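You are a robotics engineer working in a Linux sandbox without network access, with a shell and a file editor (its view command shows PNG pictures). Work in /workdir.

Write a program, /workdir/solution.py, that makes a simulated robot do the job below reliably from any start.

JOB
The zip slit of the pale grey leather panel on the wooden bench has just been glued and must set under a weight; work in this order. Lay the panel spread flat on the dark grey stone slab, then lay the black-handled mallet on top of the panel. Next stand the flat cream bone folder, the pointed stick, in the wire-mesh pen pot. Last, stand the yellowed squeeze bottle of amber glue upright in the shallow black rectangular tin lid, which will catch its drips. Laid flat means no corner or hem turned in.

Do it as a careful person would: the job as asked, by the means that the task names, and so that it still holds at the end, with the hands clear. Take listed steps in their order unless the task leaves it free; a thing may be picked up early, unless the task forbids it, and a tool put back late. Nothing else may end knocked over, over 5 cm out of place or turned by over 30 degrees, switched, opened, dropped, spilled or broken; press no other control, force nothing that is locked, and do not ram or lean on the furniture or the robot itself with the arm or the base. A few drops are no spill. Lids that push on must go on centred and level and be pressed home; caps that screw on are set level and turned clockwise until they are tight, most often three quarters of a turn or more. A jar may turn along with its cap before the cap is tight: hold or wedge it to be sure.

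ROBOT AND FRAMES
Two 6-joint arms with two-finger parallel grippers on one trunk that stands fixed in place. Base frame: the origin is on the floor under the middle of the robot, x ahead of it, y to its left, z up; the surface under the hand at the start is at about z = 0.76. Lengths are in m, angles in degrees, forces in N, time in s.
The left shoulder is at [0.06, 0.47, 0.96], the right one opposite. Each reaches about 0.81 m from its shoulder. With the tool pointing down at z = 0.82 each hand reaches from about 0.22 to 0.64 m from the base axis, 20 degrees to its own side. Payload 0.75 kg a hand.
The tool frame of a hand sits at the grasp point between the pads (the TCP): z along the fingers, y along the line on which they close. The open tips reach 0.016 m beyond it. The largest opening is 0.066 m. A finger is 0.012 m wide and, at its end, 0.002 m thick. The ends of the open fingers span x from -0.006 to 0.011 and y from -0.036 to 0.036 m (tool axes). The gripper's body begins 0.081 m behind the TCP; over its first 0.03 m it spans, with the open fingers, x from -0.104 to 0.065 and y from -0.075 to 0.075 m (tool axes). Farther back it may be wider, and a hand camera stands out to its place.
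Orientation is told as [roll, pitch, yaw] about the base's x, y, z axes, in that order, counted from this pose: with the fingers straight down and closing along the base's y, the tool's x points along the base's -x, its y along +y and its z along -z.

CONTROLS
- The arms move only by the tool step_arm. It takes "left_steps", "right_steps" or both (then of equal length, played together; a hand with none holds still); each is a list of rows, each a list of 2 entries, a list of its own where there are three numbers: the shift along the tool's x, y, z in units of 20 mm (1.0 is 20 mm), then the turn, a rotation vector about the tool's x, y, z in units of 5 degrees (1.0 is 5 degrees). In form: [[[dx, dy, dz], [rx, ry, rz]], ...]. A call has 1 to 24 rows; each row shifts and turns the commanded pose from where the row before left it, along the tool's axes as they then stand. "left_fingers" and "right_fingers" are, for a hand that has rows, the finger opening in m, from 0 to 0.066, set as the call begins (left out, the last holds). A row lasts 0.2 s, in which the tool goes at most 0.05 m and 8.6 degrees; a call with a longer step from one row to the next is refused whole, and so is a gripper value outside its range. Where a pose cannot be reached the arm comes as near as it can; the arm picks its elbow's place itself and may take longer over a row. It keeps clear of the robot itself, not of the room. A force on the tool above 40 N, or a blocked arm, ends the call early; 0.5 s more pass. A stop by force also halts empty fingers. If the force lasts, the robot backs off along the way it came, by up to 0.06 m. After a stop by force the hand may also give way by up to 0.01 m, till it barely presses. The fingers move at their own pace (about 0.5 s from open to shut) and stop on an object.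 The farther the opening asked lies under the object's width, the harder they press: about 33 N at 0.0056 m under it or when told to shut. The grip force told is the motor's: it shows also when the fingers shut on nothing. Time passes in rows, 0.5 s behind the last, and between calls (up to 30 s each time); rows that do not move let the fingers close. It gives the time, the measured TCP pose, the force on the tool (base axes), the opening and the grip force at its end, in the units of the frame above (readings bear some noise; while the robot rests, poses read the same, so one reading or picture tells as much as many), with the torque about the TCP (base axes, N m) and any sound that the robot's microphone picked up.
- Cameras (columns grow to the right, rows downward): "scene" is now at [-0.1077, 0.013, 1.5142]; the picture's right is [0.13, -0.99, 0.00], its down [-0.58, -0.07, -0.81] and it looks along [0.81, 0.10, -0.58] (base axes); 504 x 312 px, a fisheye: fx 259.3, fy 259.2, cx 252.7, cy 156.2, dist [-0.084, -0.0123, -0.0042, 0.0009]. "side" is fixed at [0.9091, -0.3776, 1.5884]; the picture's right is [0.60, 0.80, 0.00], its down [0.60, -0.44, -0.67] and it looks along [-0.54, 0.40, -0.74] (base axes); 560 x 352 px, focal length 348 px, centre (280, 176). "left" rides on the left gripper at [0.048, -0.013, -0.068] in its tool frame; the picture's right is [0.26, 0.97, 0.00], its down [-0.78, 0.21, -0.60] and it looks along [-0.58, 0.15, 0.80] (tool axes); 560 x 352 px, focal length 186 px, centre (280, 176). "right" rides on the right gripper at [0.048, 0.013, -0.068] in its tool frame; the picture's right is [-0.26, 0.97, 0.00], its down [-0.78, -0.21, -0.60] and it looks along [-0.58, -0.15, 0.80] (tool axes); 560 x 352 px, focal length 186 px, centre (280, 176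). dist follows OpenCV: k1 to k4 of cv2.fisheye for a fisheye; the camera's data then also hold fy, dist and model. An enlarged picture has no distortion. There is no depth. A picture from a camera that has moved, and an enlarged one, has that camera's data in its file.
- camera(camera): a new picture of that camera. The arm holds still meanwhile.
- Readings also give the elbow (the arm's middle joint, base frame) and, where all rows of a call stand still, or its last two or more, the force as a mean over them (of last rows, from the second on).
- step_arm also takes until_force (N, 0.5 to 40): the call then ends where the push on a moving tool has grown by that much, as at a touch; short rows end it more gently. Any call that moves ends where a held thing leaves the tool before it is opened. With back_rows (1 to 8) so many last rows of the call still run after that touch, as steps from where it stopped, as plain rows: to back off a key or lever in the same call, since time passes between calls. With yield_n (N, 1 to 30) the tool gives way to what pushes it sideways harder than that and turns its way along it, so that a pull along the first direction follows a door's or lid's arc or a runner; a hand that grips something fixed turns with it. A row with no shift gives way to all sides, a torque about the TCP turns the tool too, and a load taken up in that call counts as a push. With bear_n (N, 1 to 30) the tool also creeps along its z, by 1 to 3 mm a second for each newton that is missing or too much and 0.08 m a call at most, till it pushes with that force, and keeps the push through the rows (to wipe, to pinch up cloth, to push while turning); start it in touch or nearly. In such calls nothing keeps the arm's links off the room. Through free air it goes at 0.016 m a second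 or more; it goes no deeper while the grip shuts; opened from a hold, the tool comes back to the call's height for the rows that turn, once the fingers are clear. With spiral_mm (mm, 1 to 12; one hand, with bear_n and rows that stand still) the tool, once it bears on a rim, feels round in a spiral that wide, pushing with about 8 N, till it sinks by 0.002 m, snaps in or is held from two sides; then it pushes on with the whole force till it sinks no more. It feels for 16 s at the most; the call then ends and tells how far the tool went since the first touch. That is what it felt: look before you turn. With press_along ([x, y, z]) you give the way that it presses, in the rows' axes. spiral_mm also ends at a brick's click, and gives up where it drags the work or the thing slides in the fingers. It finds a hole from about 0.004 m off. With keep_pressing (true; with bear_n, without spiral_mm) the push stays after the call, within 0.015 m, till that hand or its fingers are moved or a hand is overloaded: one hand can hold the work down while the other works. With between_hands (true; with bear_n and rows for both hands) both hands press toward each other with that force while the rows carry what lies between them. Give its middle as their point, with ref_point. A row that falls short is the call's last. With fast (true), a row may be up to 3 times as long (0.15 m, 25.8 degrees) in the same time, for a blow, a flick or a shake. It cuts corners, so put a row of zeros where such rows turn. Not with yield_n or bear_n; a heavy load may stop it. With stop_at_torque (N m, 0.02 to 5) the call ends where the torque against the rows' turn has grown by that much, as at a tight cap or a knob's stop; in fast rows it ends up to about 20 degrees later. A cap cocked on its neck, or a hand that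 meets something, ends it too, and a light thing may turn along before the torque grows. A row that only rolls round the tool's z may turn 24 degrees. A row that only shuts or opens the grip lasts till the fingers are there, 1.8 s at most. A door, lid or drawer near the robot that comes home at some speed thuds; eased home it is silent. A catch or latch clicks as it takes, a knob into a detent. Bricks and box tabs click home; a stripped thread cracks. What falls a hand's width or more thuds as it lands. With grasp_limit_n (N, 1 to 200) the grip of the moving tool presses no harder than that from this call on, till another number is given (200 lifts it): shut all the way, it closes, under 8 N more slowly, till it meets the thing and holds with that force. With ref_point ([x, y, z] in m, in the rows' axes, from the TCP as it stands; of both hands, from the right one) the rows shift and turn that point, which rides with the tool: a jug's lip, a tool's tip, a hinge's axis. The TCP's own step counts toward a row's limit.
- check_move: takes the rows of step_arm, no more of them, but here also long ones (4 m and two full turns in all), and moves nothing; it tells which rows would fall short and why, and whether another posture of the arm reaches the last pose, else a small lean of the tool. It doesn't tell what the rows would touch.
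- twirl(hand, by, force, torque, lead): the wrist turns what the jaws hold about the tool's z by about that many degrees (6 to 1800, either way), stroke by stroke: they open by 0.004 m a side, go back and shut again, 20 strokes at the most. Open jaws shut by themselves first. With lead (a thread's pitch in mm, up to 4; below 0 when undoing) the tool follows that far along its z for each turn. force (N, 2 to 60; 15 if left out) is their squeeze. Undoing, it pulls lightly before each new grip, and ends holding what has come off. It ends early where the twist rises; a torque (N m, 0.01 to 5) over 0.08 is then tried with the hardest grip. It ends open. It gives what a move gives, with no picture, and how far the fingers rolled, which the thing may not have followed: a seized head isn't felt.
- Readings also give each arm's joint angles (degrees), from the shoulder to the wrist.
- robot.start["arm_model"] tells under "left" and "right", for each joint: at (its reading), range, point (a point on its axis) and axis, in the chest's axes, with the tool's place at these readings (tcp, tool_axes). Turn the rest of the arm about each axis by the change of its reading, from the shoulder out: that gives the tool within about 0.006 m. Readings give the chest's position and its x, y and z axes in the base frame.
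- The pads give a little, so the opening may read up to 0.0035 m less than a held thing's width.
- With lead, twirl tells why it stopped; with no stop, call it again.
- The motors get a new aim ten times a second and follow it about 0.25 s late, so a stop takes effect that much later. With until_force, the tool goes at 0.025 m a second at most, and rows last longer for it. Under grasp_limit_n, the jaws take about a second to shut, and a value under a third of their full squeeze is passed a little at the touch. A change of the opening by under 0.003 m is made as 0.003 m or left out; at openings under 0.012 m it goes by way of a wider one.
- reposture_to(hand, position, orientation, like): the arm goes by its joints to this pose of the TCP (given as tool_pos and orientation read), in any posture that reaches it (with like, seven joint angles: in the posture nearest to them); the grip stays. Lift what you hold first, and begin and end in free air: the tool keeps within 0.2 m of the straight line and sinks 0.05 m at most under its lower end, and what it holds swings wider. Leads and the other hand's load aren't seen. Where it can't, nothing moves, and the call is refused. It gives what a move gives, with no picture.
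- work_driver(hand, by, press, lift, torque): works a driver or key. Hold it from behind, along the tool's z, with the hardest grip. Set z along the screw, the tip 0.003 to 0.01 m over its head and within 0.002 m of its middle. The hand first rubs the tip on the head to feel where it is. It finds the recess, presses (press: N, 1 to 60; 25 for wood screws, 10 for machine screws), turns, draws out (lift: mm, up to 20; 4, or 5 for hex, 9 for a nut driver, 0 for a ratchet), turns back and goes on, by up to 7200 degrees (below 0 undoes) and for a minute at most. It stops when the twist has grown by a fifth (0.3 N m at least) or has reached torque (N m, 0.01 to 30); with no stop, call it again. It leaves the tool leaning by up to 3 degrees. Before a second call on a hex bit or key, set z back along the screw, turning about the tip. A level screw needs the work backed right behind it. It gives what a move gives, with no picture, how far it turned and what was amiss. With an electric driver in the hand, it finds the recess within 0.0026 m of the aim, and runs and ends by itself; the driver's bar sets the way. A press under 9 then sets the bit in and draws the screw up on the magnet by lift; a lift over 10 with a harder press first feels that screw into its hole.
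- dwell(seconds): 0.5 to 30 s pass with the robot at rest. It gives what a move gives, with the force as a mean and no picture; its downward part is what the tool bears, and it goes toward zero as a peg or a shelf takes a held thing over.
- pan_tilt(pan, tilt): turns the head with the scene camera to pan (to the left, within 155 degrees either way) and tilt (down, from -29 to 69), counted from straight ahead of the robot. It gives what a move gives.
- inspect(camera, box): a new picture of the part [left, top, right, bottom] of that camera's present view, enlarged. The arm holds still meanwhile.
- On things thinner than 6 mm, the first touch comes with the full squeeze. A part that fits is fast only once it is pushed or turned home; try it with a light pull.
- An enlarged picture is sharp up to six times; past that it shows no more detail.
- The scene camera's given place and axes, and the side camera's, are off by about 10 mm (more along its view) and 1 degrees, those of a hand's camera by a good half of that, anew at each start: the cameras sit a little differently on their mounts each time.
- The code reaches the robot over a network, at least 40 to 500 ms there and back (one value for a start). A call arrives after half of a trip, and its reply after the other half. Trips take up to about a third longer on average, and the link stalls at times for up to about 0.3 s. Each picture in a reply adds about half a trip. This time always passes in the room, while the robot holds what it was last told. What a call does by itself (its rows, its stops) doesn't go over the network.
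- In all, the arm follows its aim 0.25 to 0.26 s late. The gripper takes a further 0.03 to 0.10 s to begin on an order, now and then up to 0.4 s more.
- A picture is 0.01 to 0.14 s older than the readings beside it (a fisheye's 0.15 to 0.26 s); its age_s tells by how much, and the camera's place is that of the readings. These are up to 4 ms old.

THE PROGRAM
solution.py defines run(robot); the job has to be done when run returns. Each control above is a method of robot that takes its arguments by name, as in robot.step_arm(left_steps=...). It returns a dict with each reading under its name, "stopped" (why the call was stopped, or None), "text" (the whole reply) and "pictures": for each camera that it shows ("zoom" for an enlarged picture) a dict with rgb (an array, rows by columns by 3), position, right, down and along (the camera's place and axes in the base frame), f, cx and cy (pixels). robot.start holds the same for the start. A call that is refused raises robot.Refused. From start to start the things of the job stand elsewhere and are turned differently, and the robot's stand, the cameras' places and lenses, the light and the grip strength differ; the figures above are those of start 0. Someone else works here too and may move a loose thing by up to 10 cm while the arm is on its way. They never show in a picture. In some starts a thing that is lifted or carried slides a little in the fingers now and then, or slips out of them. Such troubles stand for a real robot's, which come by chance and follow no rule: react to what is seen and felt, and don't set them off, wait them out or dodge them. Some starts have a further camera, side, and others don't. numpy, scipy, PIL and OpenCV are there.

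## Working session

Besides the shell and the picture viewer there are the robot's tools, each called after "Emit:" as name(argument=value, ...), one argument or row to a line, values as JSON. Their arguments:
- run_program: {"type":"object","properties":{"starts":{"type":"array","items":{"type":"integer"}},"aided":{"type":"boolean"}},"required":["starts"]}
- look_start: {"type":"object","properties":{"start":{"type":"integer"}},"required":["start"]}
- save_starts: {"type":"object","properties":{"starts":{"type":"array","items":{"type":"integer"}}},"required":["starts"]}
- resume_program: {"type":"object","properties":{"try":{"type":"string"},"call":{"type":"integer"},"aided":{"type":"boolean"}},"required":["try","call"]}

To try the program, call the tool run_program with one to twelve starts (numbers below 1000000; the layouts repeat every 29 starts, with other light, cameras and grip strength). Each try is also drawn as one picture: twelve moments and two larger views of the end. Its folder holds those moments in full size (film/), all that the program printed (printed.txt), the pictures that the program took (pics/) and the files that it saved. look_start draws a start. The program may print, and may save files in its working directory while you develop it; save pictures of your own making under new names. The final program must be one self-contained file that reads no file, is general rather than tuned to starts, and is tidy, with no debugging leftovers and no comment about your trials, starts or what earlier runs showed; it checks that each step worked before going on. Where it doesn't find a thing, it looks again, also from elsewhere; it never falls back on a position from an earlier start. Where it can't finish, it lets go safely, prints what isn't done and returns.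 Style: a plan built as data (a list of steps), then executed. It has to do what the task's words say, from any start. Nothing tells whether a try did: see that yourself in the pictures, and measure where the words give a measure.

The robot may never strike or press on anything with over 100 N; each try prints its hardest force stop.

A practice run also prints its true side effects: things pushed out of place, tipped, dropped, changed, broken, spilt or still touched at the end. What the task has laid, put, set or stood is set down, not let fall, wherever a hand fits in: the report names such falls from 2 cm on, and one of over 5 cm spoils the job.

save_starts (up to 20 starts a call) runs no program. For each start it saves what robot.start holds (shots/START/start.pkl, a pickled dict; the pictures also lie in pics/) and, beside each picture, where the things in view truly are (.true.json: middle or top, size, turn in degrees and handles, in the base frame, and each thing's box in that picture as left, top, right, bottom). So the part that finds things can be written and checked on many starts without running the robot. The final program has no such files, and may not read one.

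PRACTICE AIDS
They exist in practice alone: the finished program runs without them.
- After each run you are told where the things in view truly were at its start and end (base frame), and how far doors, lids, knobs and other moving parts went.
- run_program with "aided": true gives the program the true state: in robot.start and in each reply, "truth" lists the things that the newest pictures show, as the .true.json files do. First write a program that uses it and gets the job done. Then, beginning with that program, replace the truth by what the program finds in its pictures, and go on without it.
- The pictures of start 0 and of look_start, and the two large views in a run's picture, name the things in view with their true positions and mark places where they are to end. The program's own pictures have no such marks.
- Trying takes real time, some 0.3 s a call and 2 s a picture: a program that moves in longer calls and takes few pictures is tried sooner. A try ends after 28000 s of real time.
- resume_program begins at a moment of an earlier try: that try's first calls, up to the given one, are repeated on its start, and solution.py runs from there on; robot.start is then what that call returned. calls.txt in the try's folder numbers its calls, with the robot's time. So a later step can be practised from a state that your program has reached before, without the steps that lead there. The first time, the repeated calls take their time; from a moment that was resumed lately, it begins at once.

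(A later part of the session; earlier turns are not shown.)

Emit:
run_program(
  starts=[200,201,202,203,204,205,206,207,208,209,210,211],
  aided=false,
)

```text
start 200: the program ran to its end; ended at 481 s after 361 calls; force stops 0; side effects: none; picture: runs/043_start200/film.png
truly, at the start (base frame, m): bag panel in work middle [0.33, -0.167, 0.761], its own corners [[0.241, -0.084, 0.761], [0.272, -0.273, 0.762], [0.403, -0.252, 0.761], [0.372, -0.063, 0.761]], 100% lying open; granite slab top [0.342, 0.081, 0.789], turned -86.0 degrees; two-faced mallet middle [0.634, -0.018, 0.772], turned 136.0 degrees; blunt bone folder middle [0.372, 0.362, 0.763], turned 59.0 degrees; pen pot top [0.559, 0.299, 0.764], turned -39.0 degrees; used glue bottle middle [0.711, 0.171, 0.819], turned 23.0 degrees; ink pad lid top [0.455, -0.219, 0.764], turned -99.0 degrees; granite slab middle [0.342, 0.081, 0.775], turned -86.0 degrees; lift-off lid of the ink pad middle [0.455, -0.219, 0.765], turned -99.0 degrees; pen pot middle [0.559, 0.299, 0.809], turned -39.0 degrees
truly, at the end (base frame, m): bag panel in work middle [0.351, 0.078, 0.791], its own corners [[0.271, 0.169, 0.792], [0.283, -0.023, 0.791], [0.415, -0.014, 0.791], [0.402, 0.177, 0.791]], 100% lying open; granite slab top [0.342, 0.081, 0.789], turned -86.0 degrees; two-faced mallet middle [0.332, 0.105, 0.803], turned -166.0 degrees; blunt bone folder middle [0.581, 0.278, 0.838], turned 127.0 degrees; pen pot top [0.562, 0.298, 0.764], turned -40.0 degrees; used glue bottle middle [0.455, -0.219, 0.823], turned -71.0 degrees; ink pad lid top [0.455, -0.219, 0.764], turned -99.0 degrees; glue brush middle [0.385, -0.626, 0.765], turned -87.0 degrees; lid of the glue pot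 middle [0.41, -0.7, 0.818], turned -90.0 degrees; glue pot middle [0.41, -0.7, 0.791], turned -90.0 degrees; nozzle cap of the used glue bottle middle [0.455, -0.219, 0.901], turned -71.0 degrees; nozzle cap of the new glue bottle middle [0.55, -0.7, 0.898], turned -70.0 degrees; steel star stamp middle [0.38, -0.769, 0.767], turned -90.0 degrees; new glue bottle middle [0.55, -0.7, 0.819], turned -70.0 degrees
While trying to lay the mallet on the panel: stopped in row 4 (right hand): the held thing left the tool.
While trying to stand the folder in the pen pot: the folder is no longer where it was.
The job is done.

start 201: the program ran to its end; ended at 403 s after 301 calls; force stops 0; side effects: none; picture: runs/043_start201/film.png
truly, at the start (base frame, m): bag panel in work middle [0.33, -0.167, 0.761], its own corners [[0.241, -0.084, 0.761], [0.272, -0.273, 0.762], [0.403, -0.252, 0.761], [0.372, -0.063, 0.761]], 100% lying open; granite slab top [0.362, 0.057, 0.789], turned -92.0 degrees; two-faced mallet middle [0.724, -0.105, 0.772], turned 123.0 degrees; blunt bone folder middle [0.349, 0.333, 0.763], turned -132.0 degrees; pen pot top [0.509, 0.247, 0.764], turned 154.0 degrees; used glue bottle middle [0.657, 0.14, 0.819], turned -161.0 degrees; ink pad lid top [0.483, -0.269, 0.764], turned 167.0 degrees; granite slab middle [0.362, 0.057, 0.775], turned -92.0 degrees; pen pot middle [0.509, 0.247, 0.809], turned 154.0 degrees; lift-off lid of the ink pad middle [0.483, -0.269, 0.765], turned 167.0 degrees; nozzle cap of the used glue bottle middle [0.657, 0.14, 0.898], turned -161.0 degrees
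truly, at the end (base frame, m): bag panel in work middle [0.364, 0.062, 0.791], its own corners [[0.302, 0.165, 0.791], [0.28, -0.025, 0.791], [0.412, -0.039, 0.791], [0.431, 0.151, 0.791]], 100% lying open; granite slab top [0.362, 0.057, 0.789], turned -92.0 degrees; two-faced mallet middle [0.362, 0.093, 0.803], turned 172.0 degrees; blunt bone folder middle [0.53, 0.267, 0.838], turned -130.0 degrees; pen pot top [0.51, 0.248, 0.764], turned 153.0 degrees; used glue bottle middle [0.483, -0.271, 0.823], turned 102.0 degrees; ink pad lid top [0.483, -0.269, 0.764], turned 167.0 degrees; glue brush middle [0.385, -0.626, 0.765], turned -87.0 degrees; lid of the glue pot middle [0.41, -0.7, 0.818], turned -90.0 degrees; nozzle cap of the used glue bottle middle [0.483, -0.271, 0.901], turned 102.0 degrees; glue pot middle [0.41, -0.7, 0.791], turned -90.0 degrees; nozzle cap of the new glue bottle middle [0.55, -0.7, 0.898], turned -70.0 degrees; steel star stamp middle [0.38, -0.769, 0.767], turned -90.0 degrees; lift-off lid of the ink pad middle [0.483, -0.269, 0.765], turned 167.0 degrees; new glue bottle middle [0.55, -0.7, 0.819], turned -70.0 degrees; pen pot middle [0.51, 0.248, 0.809], turned 153.0 degrees
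While trying to stand the folder in the pen pot: the folder is no longer where it was.
The job is done.

start 202: the program ran to its end; ended at 238 s after 233 calls; force stops 0; side effects: none; picture: runs/043_start202/film.png
truly, at the start (base frame, m): bag panel in work middle [0.28, -0.317, 0.761], its own corners [[0.191, -0.234, 0.761], [0.222, -0.423, 0.762], [0.353, -0.402, 0.761], [0.322, -0.213, 0.761]], 100% lying open; granite slab top [0.325, -0.02, 0.789], turned -89.0 degrees; two-faced mallet middle [0.637, -0.151, 0.772], turned 110.0 degrees; blunt bone folder middle [0.278, 0.215, 0.763], turned -98.0 degrees; pen pot top [0.452, 0.213, 0.764], turned -35.0 degrees; used glue bottle middle [0.622, 0.037, 0.819], turned -167.0 degrees; ink pad lid top [0.415, -0.33, 0.764], turned -90.0 degrees; granite slab middle [0.325, -0.02, 0.775], turned -89.0 degrees; pen pot middle [0.452, 0.213, 0.809], turned -35.0 degrees; nozzle cap of the used glue bottle middle [0.622, 0.037, 0.898], turned -167.0 degrees; lift-off lid of the ink pad middle [0.415, -0.33, 0.765], turned -90.0 degrees; pad of work tickets middle [0.63, 0.185, 0.763], turned -84.0 degrees; pencil middle [0.58, 0.36, 0.764], turned -80.0 degrees
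truly, at the end (base frame, m): bag panel in work middle [0.329, -0.021, 0.791], its own corners [[0.254, 0.074, 0.791], [0.258, -0.118, 0.791], [0.39, -0.115, 0.791], [0.383, 0.077, 0.791]], 100% lying open; granite slab top [0.325, -0.02, 0.789], turned -89.0 degrees; two-faced mallet middle [0.332, 0.006, 0.803], turned 164.0 degrees; blunt bone folder middle [0.467, 0.191, 0.838], turned 120.0 degrees; pen pot top [0.452, 0.213, 0.764], turned -35.0 degrees; used glue bottle middle [0.414, -0.328, 0.823], turned 82.0 degrees; ink pad lid top [0.415, -0.33, 0.764], turned -90.0 degrees; nozzle cap of the used glue bottle middle [0.414, -0.328, 0.901], turned 82.0 degrees; lift-off lid of the ink pad middle [0.415, -0.33, 0.765], turned -90.0 degrees; glue brush middle [0.335, -0.776, 0.765], turned -87.0 degrees; lid of the glue pot middle [0.36, -0.85, 0.818], turned -90.0 degrees; pen pot middle [0.452, 0.213, 0.809], turned -35.0 degrees
truly, parts that move: drying fan vanes turns from 0 (shut) to 180 (open) degrees: 0 at the start, 0 to 0 on the way, 0 at the end
The job is done.

start 203: the program ran to its end; ended at 432 s after 281 calls; force stops 0; side effects: none; picture: runs/043_start203/film.png
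truly, at the start (base frame, m): bag panel in work middle [0.28, -0.117, 0.761], its own corners [[0.191, -0.034, 0.761], [0.222, -0.223, 0.762], [0.353, -0.202, 0.761], [0.322, -0.013, 0.761]], 100% lying open; granite slab top [0.301, 0.117, 0.789], turned -86.0 degrees; two-faced mallet middle [0.694, 0.076, 0.772], turned 67.0 degrees; blunt bone folder middle [0.251, 0.302, 0.763], turned -138.0 degrees; pen pot top [0.446, 0.379, 0.764], turned 83.0 degrees; used glue bottle middle [0.645, 0.251, 0.819], turned 134.0 degrees; ink pad lid top [0.535, -0.123, 0.764], turned -34.0 degrees; granite slab middle [0.301, 0.117, 0.775], turned -86.0 degrees; lift-off lid of the ink pad middle [0.535, -0.123, 0.765], turned -34.0 degrees; pen pot middle [0.446, 0.379, 0.809], turned 83.0 degrees; nozzle cap of the used glue bottle middle [0.645, 0.251, 0.898], turned 134.0 degrees
truly, at the end (base frame, m): bag panel in work middle [0.304, 0.122, 0.791], its own corners [[0.233, 0.219, 0.791], [0.229, 0.027, 0.791], [0.361, 0.025, 0.791], [0.363, 0.217, 0.791]], 100% lying open; granite slab top [0.301, 0.117, 0.789], turned -86.0 degrees; two-faced mallet middle [0.279, 0.096, 0.803], turned -29.0 degrees; blunt bone folder middle [0.478, 0.397, 0.838], turned -145.0 degrees; pen pot top [0.455, 0.383, 0.764], turned 82.0 degrees; used glue bottle middle [0.538, -0.125, 0.823], turned 78.0 degrees; ink pad lid top [0.535, -0.123, 0.764], turned -34.0 degrees; lid of the glue pot middle [0.36, -0.65, 0.818], turned -90.0 degrees; glue brush middle [0.335, -0.576, 0.765], turned -87.0 degrees; glue pot middle [0.36, -0.65, 0.791], turned -90.0 degrees; nozzle cap of the new glue bottle middle [0.5, -0.65, 0.898], turned -70.0 degrees; pen pot middle [0.455, 0.383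, 0.809], turned 82.0 degrees; steel star stamp middle [0.33, -0.719, 0.767], turned -90.0 degrees; new glue bottle middle [0.5, -0.65, 0.819], turned -70.0 degrees; crepe rubber block middle [0.54, -0.57, 0.769], turned -70.0 degrees; pencil middle [0.58, 0.56, 0.764], turned -80.0 degrees
While trying to stand the folder in the pen pot: stopped in row 4 (left hand): the held thing left the tool.
The job is done.

start 204: the program ran to its end; ended at 310 s after 268 calls; force stops 0; side effects: none; picture: runs/043_start204/film.png
truly, at the start (base frame, m): bag panel in work middle [0.28, -0.267, 0.761], its own corners [[0.191, -0.184, 0.761], [0.222, -0.373, 0.762], [0.353, -0.352, 0.761], [0.322, -0.163, 0.761]], 100% lying open; granite slab top [0.323, 0.023, 0.789], turned 174.0 degrees; two-faced mallet middle [0.642, -0.055, 0.772], turned 127.0 degrees; blunt bone folder middle [0.29, 0.174, 0.763], turned 178.0 degrees; used glue bottle middle [0.503, 0.119, 0.819], turned 7.0 degrees; ink pad lid top [0.537, -0.337, 0.764], turned -73.0 degrees; nozzle cap of the used glue bottle middle [0.503, 0.119, 0.898], turned 7.0 degrees; granite slab middle [0.323, 0.023, 0.775], turned 174.0 degrees; pen pot middle [0.514, 0.248, 0.809], turned -135.0 degrees; pad of work tickets middle [0.63, 0.235, 0.763], turned -84.0 degrees
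truly, at the end (base frame, m): bag panel in work middle [0.321, 0.021, 0.791], its own corners [[0.252, 0.119, 0.791], [0.243, -0.072, 0.791], [0.375, -0.077, 0.791], [0.381, 0.115, 0.791]], 100% lying open; granite slab top [0.323, 0.023, 0.789], turned 174.0 degrees; two-faced mallet middle [0.364, -0.012, 0.803], turned 56.0 degrees; blunt bone folder middle [0.544, 0.256, 0.838], turned -165.0 degrees; pen pot top [0.517, 0.25, 0.764], turned -135.0 degrees; used glue bottle middle [0.536, -0.338, 0.823], turned -89.0 degrees; ink pad lid top [0.537, -0.337, 0.764], turned -73.0 degrees; nozzle cap of the used glue bottle middle [0.536, -0.338, 0.901], turned -89.0 degrees; glue brush middle [0.335, -0.726, 0.765], turned -87.0 degrees; lid of the glue pot middle [0.36, -0.8, 0.818], turned -90.0 degrees; glue pot middle [0.36, -0.8, 0.791], turned -90.0 degrees; lift-off lid of the ink pad middle [0.537, -0.337, 0.765], turned -73.0 degrees; pen pot middle [0.517, 0.25, 0.809], turned -135.0 degrees; pencil middle [0.58, 0.41, 0.764], turned -80.0 degrees
truly, parts that move: drying fan vanes turns from 0 (shut) to 180 (open) degrees: 0 at the start, 0 to 0 on the way, 0 at the end
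While trying to stand the folder in the pen pot: the folder is no longer where it was.
The job is done.

start 205: the program ran to its end; ended at 344 s after 277 calls; force stops 0; side effects: none; picture: runs/043_start205/film.png
truly, at the start (base frame, m): bag panel in work middle [0.33, -0.367, 0.761], its own corners [[0.241, -0.284, 0.761], [0.272, -0.473, 0.762], [0.403, -0.452, 0.761], [0.372, -0.263, 0.761]], 100% lying open; granite slab top [0.399, -0.026, 0.789], turned 106.0 degrees; two-faced mallet middle [0.729, -0.295, 0.772], turned 97.0 degrees; blunt bone folder middle [0.303, 0.179, 0.763], turned 25.0 degrees; pen pot top [0.518, 0.162, 0.764], turned -162.0 degrees; used glue bottle middle [0.618, -0.136, 0.819], turned 174.0 degrees; ink pad lid top [0.465, -0.38, 0.764], turned -90.0 degrees; granite slab middle [0.399, -0.026, 0.775], turned 106.0 degrees; pen pot middle [0.518, 0.162, 0.809], turned -162.0 degrees; nozzle cap of the used glue bottle middle [0.618, -0.136, 0.898], turned 174.0 degrees; lift-off lid of the ink pad middle [0.465, -0.38, 0.765], turned -90.0 degrees; pad of work tickets middle [0.68, 0.135, 0.763], turned -84.0 degrees; pencil middle [0.63, 0.31, 0.764], turned -80.0 degrees
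truly, at the end (base frame, m): bag panel in work middle [0.408, -0.027, 0.791], its own corners [[0.313, 0.048, 0.792], [0.359, -0.138, 0.791], [0.488, -0.106, 0.79], [0.44, 0.08, 0.792]], 100% lying open; granite slab top [0.399, -0.026, 0.789], turned 106.0 degrees; two-faced mallet middle [0.421, -0.052, 0.803], turned 45.0 degrees; blunt bone folder middle [0.528, 0.137, 0.837], turned 102.0 degrees; pen pot top [0.518, 0.162, 0.764], turned -162.0 degrees; used glue bottle middle [0.463, -0.38, 0.823], turned 71.0 degrees; ink pad lid top [0.465, -0.38, 0.764], turned -90.0 degrees; nozzle cap of the used glue bottle middle [0.463, -0.38, 0.901], turned 71.0 degrees; lift-off lid of the ink pad middle [0.465, -0.38, 0.765], turned -90.0 degrees
truly, parts that move: drying fan vanes turns from 0 (shut) to 180 (open) degrees: 0 at the start, 0 to 0 on the way, 0 at the end
The job is done.

start 206: the program ran to its end; ended at 284 s after 240 calls; force stops 0; side effects: none; picture: runs/043_start206/film.png
truly, at the start (base frame, m): bag panel in work middle [0.28, -0.217, 0.761], its own corners [[0.191, -0.134, 0.761], [0.222, -0.323, 0.762], [0.353, -0.302, 0.761], [0.322, -0.113, 0.761]], 100% lying open; granite slab top [0.335, 0.023, 0.789], turned 99.0 degrees; two-faced mallet middle [0.598, -0.227, 0.772], turned -8.0 degrees; blunt bone folder middle [0.306, 0.312, 0.763], turned -140.0 degrees; pen pot top [0.448, 0.248, 0.764], turned 139.0 degrees; used glue bottle middle [0.666, 0.118, 0.819], turned -122.0 degrees; ink pad lid top [0.415, -0.23, 0.764], turned -90.0 degrees; granite slab middle [0.335, 0.023, 0.775], turned 99.0 degrees; pen pot middle [0.448, 0.248, 0.809], turned 139.0 degrees; lift-off lid of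 the ink pad middle [0.415, -0.23, 0.765], turned -90.0 degrees; nozzle cap of the used glue bottle middle [0.666, 0.118, 0.898], turned -122.0 degrees; pad of work tickets middle [0.63, 0.285, 0.763], turned -84.0 degrees
truly, at the end (base frame, m): bag panel in work middle [0.344, 0.016, 0.791], its own corners [[0.253, 0.094, 0.791], [0.292, -0.094, 0.79], [0.422, -0.065, 0.791], [0.378, 0.122, 0.791]], 100% lying open; granite slab top [0.335, 0.023, 0.789], turned 99.0 degrees; two-faced mallet middle [0.325, -0.018, 0.803], turned -16.0 degrees; blunt bone folder middle [0.441, 0.223, 0.837], turned 70.0 degrees; pen pot top [0.448, 0.248, 0.764], turned 139.0 degrees; used glue bottle middle [0.416, -0.234, 0.823], turned 173.0 degrees; ink pad lid top [0.415, -0.23, 0.764], turned -90.0 degrees; glue brush middle [0.335, -0.676, 0.765], turned -87.0 degrees; lid of the glue pot middle [0.36, -0.75, 0.818], turned -90.0 degrees; nozzle cap of the used glue bottle middle [0.416, -0.234, 0.901], turned 173.0 degrees; glue pot middle [0.36, -0.75, 0.791], turned -90.0 degrees; nozzle cap of the new glue bottle middle [0.5, -0.75, 0.898], turned -70.0 degrees; pen pot middle [0.448, 0.248, 0.809], turned 139.0 degrees; new glue bottle middle [0.5, -0.75, 0.819], turned -70.0 degrees; lift-off lid of the ink pad middle [0.415, -0.23, 0.765], turned -90.0 degrees; steel star stamp middle [0.33, -0.819, 0.767], turned -90.0 degrees
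The job is done.

start 207: the program ran to its end; ended at 293 s after 275 calls; force stops 0; side effects: none; picture: runs/043_start207/film.png
truly, at the start (base frame, m): bag panel in work middle [0.33, -0.367, 0.761], its own corners [[0.241, -0.284, 0.761], [0.272, -0.473, 0.762], [0.403, -0.452, 0.761], [0.372, -0.263, 0.761]], 100% lying open; granite slab top [0.349, -0.063, 0.789], turned -96.0 degrees; two-faced mallet middle [0.753, -0.281, 0.772], turned 50.0 degrees; blunt bone folder middle [0.316, 0.193, 0.763], turned 111.0 degrees; pen pot top [0.527, 0.086, 0.764], turned 175.0 degrees; used glue bottle middle [0.615, -0.112, 0.819], turned 55.0 degrees; ink pad lid top [0.445, -0.358, 0.764], turned 90.0 degrees; granite slab middle [0.349, -0.063, 0.775], turned -96.0 degrees; pen pot middle [0.527, 0.086, 0.809], turned 175.0 degrees; lift-off lid of the ink pad middle [0.445, -0.358, 0.765], turned 90.0 degrees; nozzle cap of the used glue bottle middle [0.615, -0.112, 0.898], turned 55.0 degrees; pad of work tickets middle [0.68, 0.135, 0.763], turned -84.0 degrees; pencil middle [0.63, 0.31, 0.764], turned -80.0 degrees
truly, at the end (base frame, m): bag panel in work middle [0.361, -0.056, 0.791], its own corners [[0.301, 0.048, 0.794], [0.275, -0.142, 0.791], [0.406, -0.159, 0.791], [0.43, 0.032, 0.792]], 100% lying open; granite slab top [0.349, -0.063, 0.789], turned -96.0 degrees; two-faced mallet middle [0.347, -0.109, 0.803], turned -5.0 degrees; blunt bone folder middle [0.556, 0.092, 0.838], turned -159.0 degrees; pen pot top [0.529, 0.086, 0.764], turned 177.0 degrees; used glue bottle middle [0.447, -0.357, 0.823], turned -16.0 degrees; ink pad lid top [0.445, -0.358, 0.764], turned 90.0 degrees; nozzle cap of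 the used glue bottle middle [0.447, -0.357, 0.901], turned -16.0 degrees; lift-off lid of the ink pad middle [0.445, -0.358, 0.765], turned 90.0 degrees
truly, parts that move: drying fan vanes turns from 0 (shut) to 180 (open) degrees: 0 at the start, 0 to 0 on the way, 0 at the end
The job is done.

start 208: the program ran to its end; ended at 514 s after 428 calls; force stops 0; side effects: none; picture: runs/043_start208/film.png
truly, at the start (base frame, m): bag panel in work middle [0.33, -0.267, 0.761], its own corners [[0.241, -0.184, 0.761], [0.272, -0.373, 0.762], [0.403, -0.352, 0.761], [0.372, -0.163, 0.761]], 100% lying open; granite slab top [0.388, -0.016, 0.789], turned 175.0 degrees; two-faced mallet middle [0.685, -0.191, 0.772], turned 113.0 degrees; blunt bone folder middle [0.324, 0.148, 0.763], turned 23.0 degrees; pen pot top [0.506, 0.166, 0.764], turned 55.0 degrees; used glue bottle middle [0.627, 0.118, 0.819], turned 74.0 degrees; ink pad lid top [0.473, -0.317, 0.764], turned 111.0 degrees; granite slab middle [0.388, -0.016, 0.775], turned 175.0 degrees; pen pot middle [0.506, 0.166, 0.809], turned 55.0 degrees; nozzle cap of the used glue bottle middle [0.627, 0.118, 0.898], turned 74.0 degrees; lift-off lid of the ink pad middle [0.473, -0.317, 0.765], turned 111.0 degrees; pad of work tickets middle [0.68, 0.235, 0.763], turned -84.0 degrees
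truly, at the end (base frame, m): bag panel in work middle [0.402, -0.012, 0.791], its own corners [[0.34, 0.092, 0.793], [0.318, -0.099, 0.791], [0.45, -0.113, 0.791], [0.47, 0.077, 0.791]], 100% lying open; granite slab top [0.388, -0.016, 0.789], turned 175.0 degrees; two-faced mallet middle [0.39, 0.019, 0.803], turned -177.0 degrees; blunt bone folder middle [0.514, 0.141, 0.837], turned 91.0 degrees; pen pot top [0.506, 0.166, 0.764], turned 55.0 degrees; used glue bottle middle [0.475, -0.317, 0.823], turned 40.0 degrees; ink pad lid top [0.473, -0.317, 0.764], turned 111.0 degrees; nozzle cap of the used glue bottle middle [0.475, -0.317, 0.901], turned 40.0 degrees; glue brush middle [0.385, -0.726, 0.765], turned -87.0 degrees; lift-off lid of the ink pad middle [0.473, -0.317, 0.765], turned 111.0 degrees; lid of the glue pot middle [0.41, -0.8, 0.818], turned -90.0 degrees; glue pot middle [0.41, -0.8, 0.791], turned -90.0 degrees
While trying to bring the panel onto the slab: stopped in row 4 (right hand): the held thing left the tool.
While trying to bring the panel onto the slab: stopped in row 4 (right hand): the held thing left the tool.
While trying to lay the mallet on the panel: stopped in row 8 (right hand): the held thing left the tool.
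The job is done.

start 209: the program ran to its end; ended at 352 s after 298 calls; force stops 0; side effects: none; picture: runs/043_start209/film.png
truly, at the start (base frame, m): bag panel in work middle [0.28, -0.217, 0.761], its own corners [[0.191, -0.134, 0.761], [0.222, -0.323, 0.762], [0.353, -0.302, 0.761], [0.322, -0.113, 0.761]], 100% lying open; granite slab top [0.35, 0.03, 0.789], turned -90.0 degrees; two-faced mallet middle [0.557, -0.223, 0.772], turned -10.0 degrees; blunt bone folder middle [0.242, 0.221, 0.763], turned -126.0 degrees; pen pot top [0.409, 0.304, 0.764], turned 48.0 degrees; used glue bottle middle [0.611, 0.035, 0.819], turned -136.0 degrees; ink pad lid top [0.404, -0.212, 0.764], turned 94.0 degrees; lift-off lid of the ink pad middle [0.404, -0.212, 0.765], turned 94.0 degrees; granite slab middle [0.35, 0.03, 0.775], turned -90.0 degrees; pen pot middle [0.409, 0.304, 0.809], turned 48.0 degrees; nozzle cap of the used glue bottle middle [0.611, 0.035, 0.898], turned -136.0 degrees; pad of work tickets middle [0.63, 0.285, 0.763], turned -84.0 degrees
truly, at the end (base frame, m): bag panel in work middle [0.358, 0.025, 0.791], its own corners [[0.288, 0.124, 0.796], [0.28, -0.068, 0.791], [0.412, -0.073, 0.791], [0.42, 0.118, 0.791]], 100% lying open; granite slab top [0.35, 0.03, 0.789], turned -90.0 degrees; two-faced mallet middle [0.335, -0.002, 0.803], turned -22.0 degrees; blunt bone folder middle [0.435, 0.32, 0.837], turned -148.0 degrees; pen pot top [0.412, 0.306, 0.764], turned 48.0 degrees; used glue bottle middle [0.405, -0.215, 0.823], turned -140.0 degrees; ink pad lid top [0.404, -0.212, 0.764], turned 94.0 degrees; glue brush middle [0.335, -0.676, 0.765], turned -87.0 degrees; pen pot middle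 [0.412, 0.306, 0.809], turned 48.0 degrees; lid of the glue pot middle [0.36, -0.75, 0.818], turned -90.0 degrees; nozzle cap of the used glue bottle middle [0.405, -0.215, 0.901], turned -140.0 degrees; glue pot middle [0.36, -0.75, 0.791], turned -90.0 degrees; nozzle cap of the new glue bottle middle [0.5, -0.75, 0.898], turned -70.0 degrees; new glue bottle middle [0.5, -0.75, 0.819], turned -70.0 degrees; pencil middle [0.58, 0.46, 0.764], turned -80.0 degrees; steel star stamp middle [0.33, -0.819, 0.767], turned -90.0 degrees
The job is done.

start 210: the program ran to its end; ended at 410 s after 407 calls; force stops 4, the hardest at 40 N; side effects: none; picture: runs/043_start210/film.png
truly, at the start (base frame, m): bag panel in work middle [0.33, -0.267, 0.761], its own corners [[0.241, -0.184, 0.761], [0.272, -0.373, 0.762], [0.403, -0.352, 0.761], [0.372, -0.163, 0.761]], 100% lying open; granite slab top [0.402, -0.045, 0.789], turned 177.0 degrees; two-faced mallet middle [0.688, -0.061, 0.772], turned 112.0 degrees; blunt bone folder middle [0.29, 0.239, 0.763], turned -113.0 degrees; pen pot top [0.445, 0.148, 0.764], turned 99.0 degrees; used glue bottle middle [0.683, 0.123, 0.819], turned 66.0 degrees; ink pad lid top [0.549, -0.333, 0.764], turned 168.0 degrees; granite slab middle [0.402, -0.045, 0.775], turned 177.0 degrees; pen pot middle [0.445, 0.148, 0.809], turned 99.0 degrees; lift-off lid of the ink pad middle [0.549, -0.333, 0.765], turned 168.0 degrees; nozzle cap of the used glue bottle middle [0.683, 0.123, 0.898], turned 66.0 degrees
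truly, at the end (base frame, m): bag panel in work middle [0.411, -0.043, 0.791], its own corners [[0.345, 0.057, 0.791], [0.331, -0.134, 0.791], [0.464, -0.142, 0.791], [0.473, 0.049, 0.791]], 100% lying open; granite slab top [0.402, -0.045, 0.789], turned 177.0 degrees; two-faced mallet middle [0.388, -0.015, 0.803], turned -153.0 degrees; blunt bone folder middle [0.45, 0.14, 0.827], turned 112.0 degrees; used glue bottle middle [0.549, -0.334, 0.823], turned -35.0 degrees; ink pad lid top [0.549, -0.333, 0.764], turned 168.0 degrees; nozzle cap of the used glue bottle middle [0.549, -0.334, 0.901], turned -35.0 degrees; glue brush middle [0.385, -0.726, 0.765], turned -87.0 degrees; lid of the glue pot middle [0.41, -0.8, 0.818], turned -90.0 degrees; glue pot middle [0.41, -0.8, 0.791], turned -90.0 degrees; lift-off lid of the ink pad middle [0.549, -0.333, 0.765], turned 168.0 degrees
While trying to lay the mallet on the panel: stopped in row 9 (right hand): the force on the tool passed its limit at 40 N (the readings are from after the stop).
While trying to lay the mallet on the panel: stopped in row 4 (right hand): the held thing left the tool.
The job is done.

start 211: the program ran to its end; ended at 338 s after 302 calls; force stops 0; side effects: none; picture: runs/043_start211/film.png
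truly, at the start (base frame, m): bag panel in work middle [0.33, -0.317, 0.761], its own corners [[0.241, -0.234, 0.761], [0.272, -0.423, 0.762], [0.403, -0.402, 0.761], [0.372, -0.213, 0.761]], 100% lying open; granite slab top [0.349, -0.057, 0.789], turned -55.0 degrees; two-faced mallet middle [0.745, -0.24, 0.772], turned 42.0 degrees; blunt bone folder middle [0.357, 0.139, 0.763], turned 4.0 degrees; pen pot top [0.547, 0.128, 0.764], turned -98.0 degrees; used glue bottle middle [0.683, 0.004, 0.819], turned 128.0 degrees; ink pad lid top [0.465, -0.33, 0.764], turned -90.0 degrees; granite slab middle [0.349, -0.057, 0.775], turned -55.0 degrees; lift-off lid of the ink pad middle [0.465, -0.33, 0.765], turned -90.0 degrees; pen pot middle [0.547, 0.128, 0.809], turned -98.0 degrees; nozzle cap of the used glue bottle middle [0.683, 0.004, 0.898], turned 128.0 degrees; pad of work tickets middle [0.68, 0.185, 0.763], turned -84.0 degrees
truly, at the end (base frame, m): bag panel in work middle [0.354, -0.05, 0.791], its own corners [[0.24, -0.01, 0.795], [0.344, -0.17, 0.791], [0.455, -0.098, 0.791], [0.349, 0.062, 0.791]], 100% lying open; granite slab top [0.349, -0.057, 0.789], turned -55.0 degrees; two-faced mallet middle [0.356, -0.084, 0.803], turned 15.0 degrees; blunt bone folder middle [0.557, 0.101, 0.837], turned 92.0 degrees; pen pot top [0.549, 0.126, 0.764], turned -99.0 degrees; used glue bottle middle [0.464, -0.331, 0.823], turned -167.0 degrees; ink pad lid top [0.465, -0.33, 0.764], turned -90.0 degrees; nozzle cap of the used glue bottle middle [0.464, -0.331, 0.901], turned -167.0 degrees; lift-off lid of the ink pad middle [0.465, -0.33, 0.765], turned -90.0 degrees; glue brush middle [0.385, -0.776, 0.765], turned -87.0 degrees; lid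 of the glue pot middle [0.41, -0.85, 0.818], turned -90.0 degrees
truly, parts that move: drying fan vanes turns from 0 (shut) to 180 (open) degrees: 0 at the start, 0 to 0 on the way, 0 at the end
While trying to lay the mallet on the panel: the mallet is not in the right hand.
While trying to lay the mallet on the panel: the mallet is not in the right hand.
The job is done.
```

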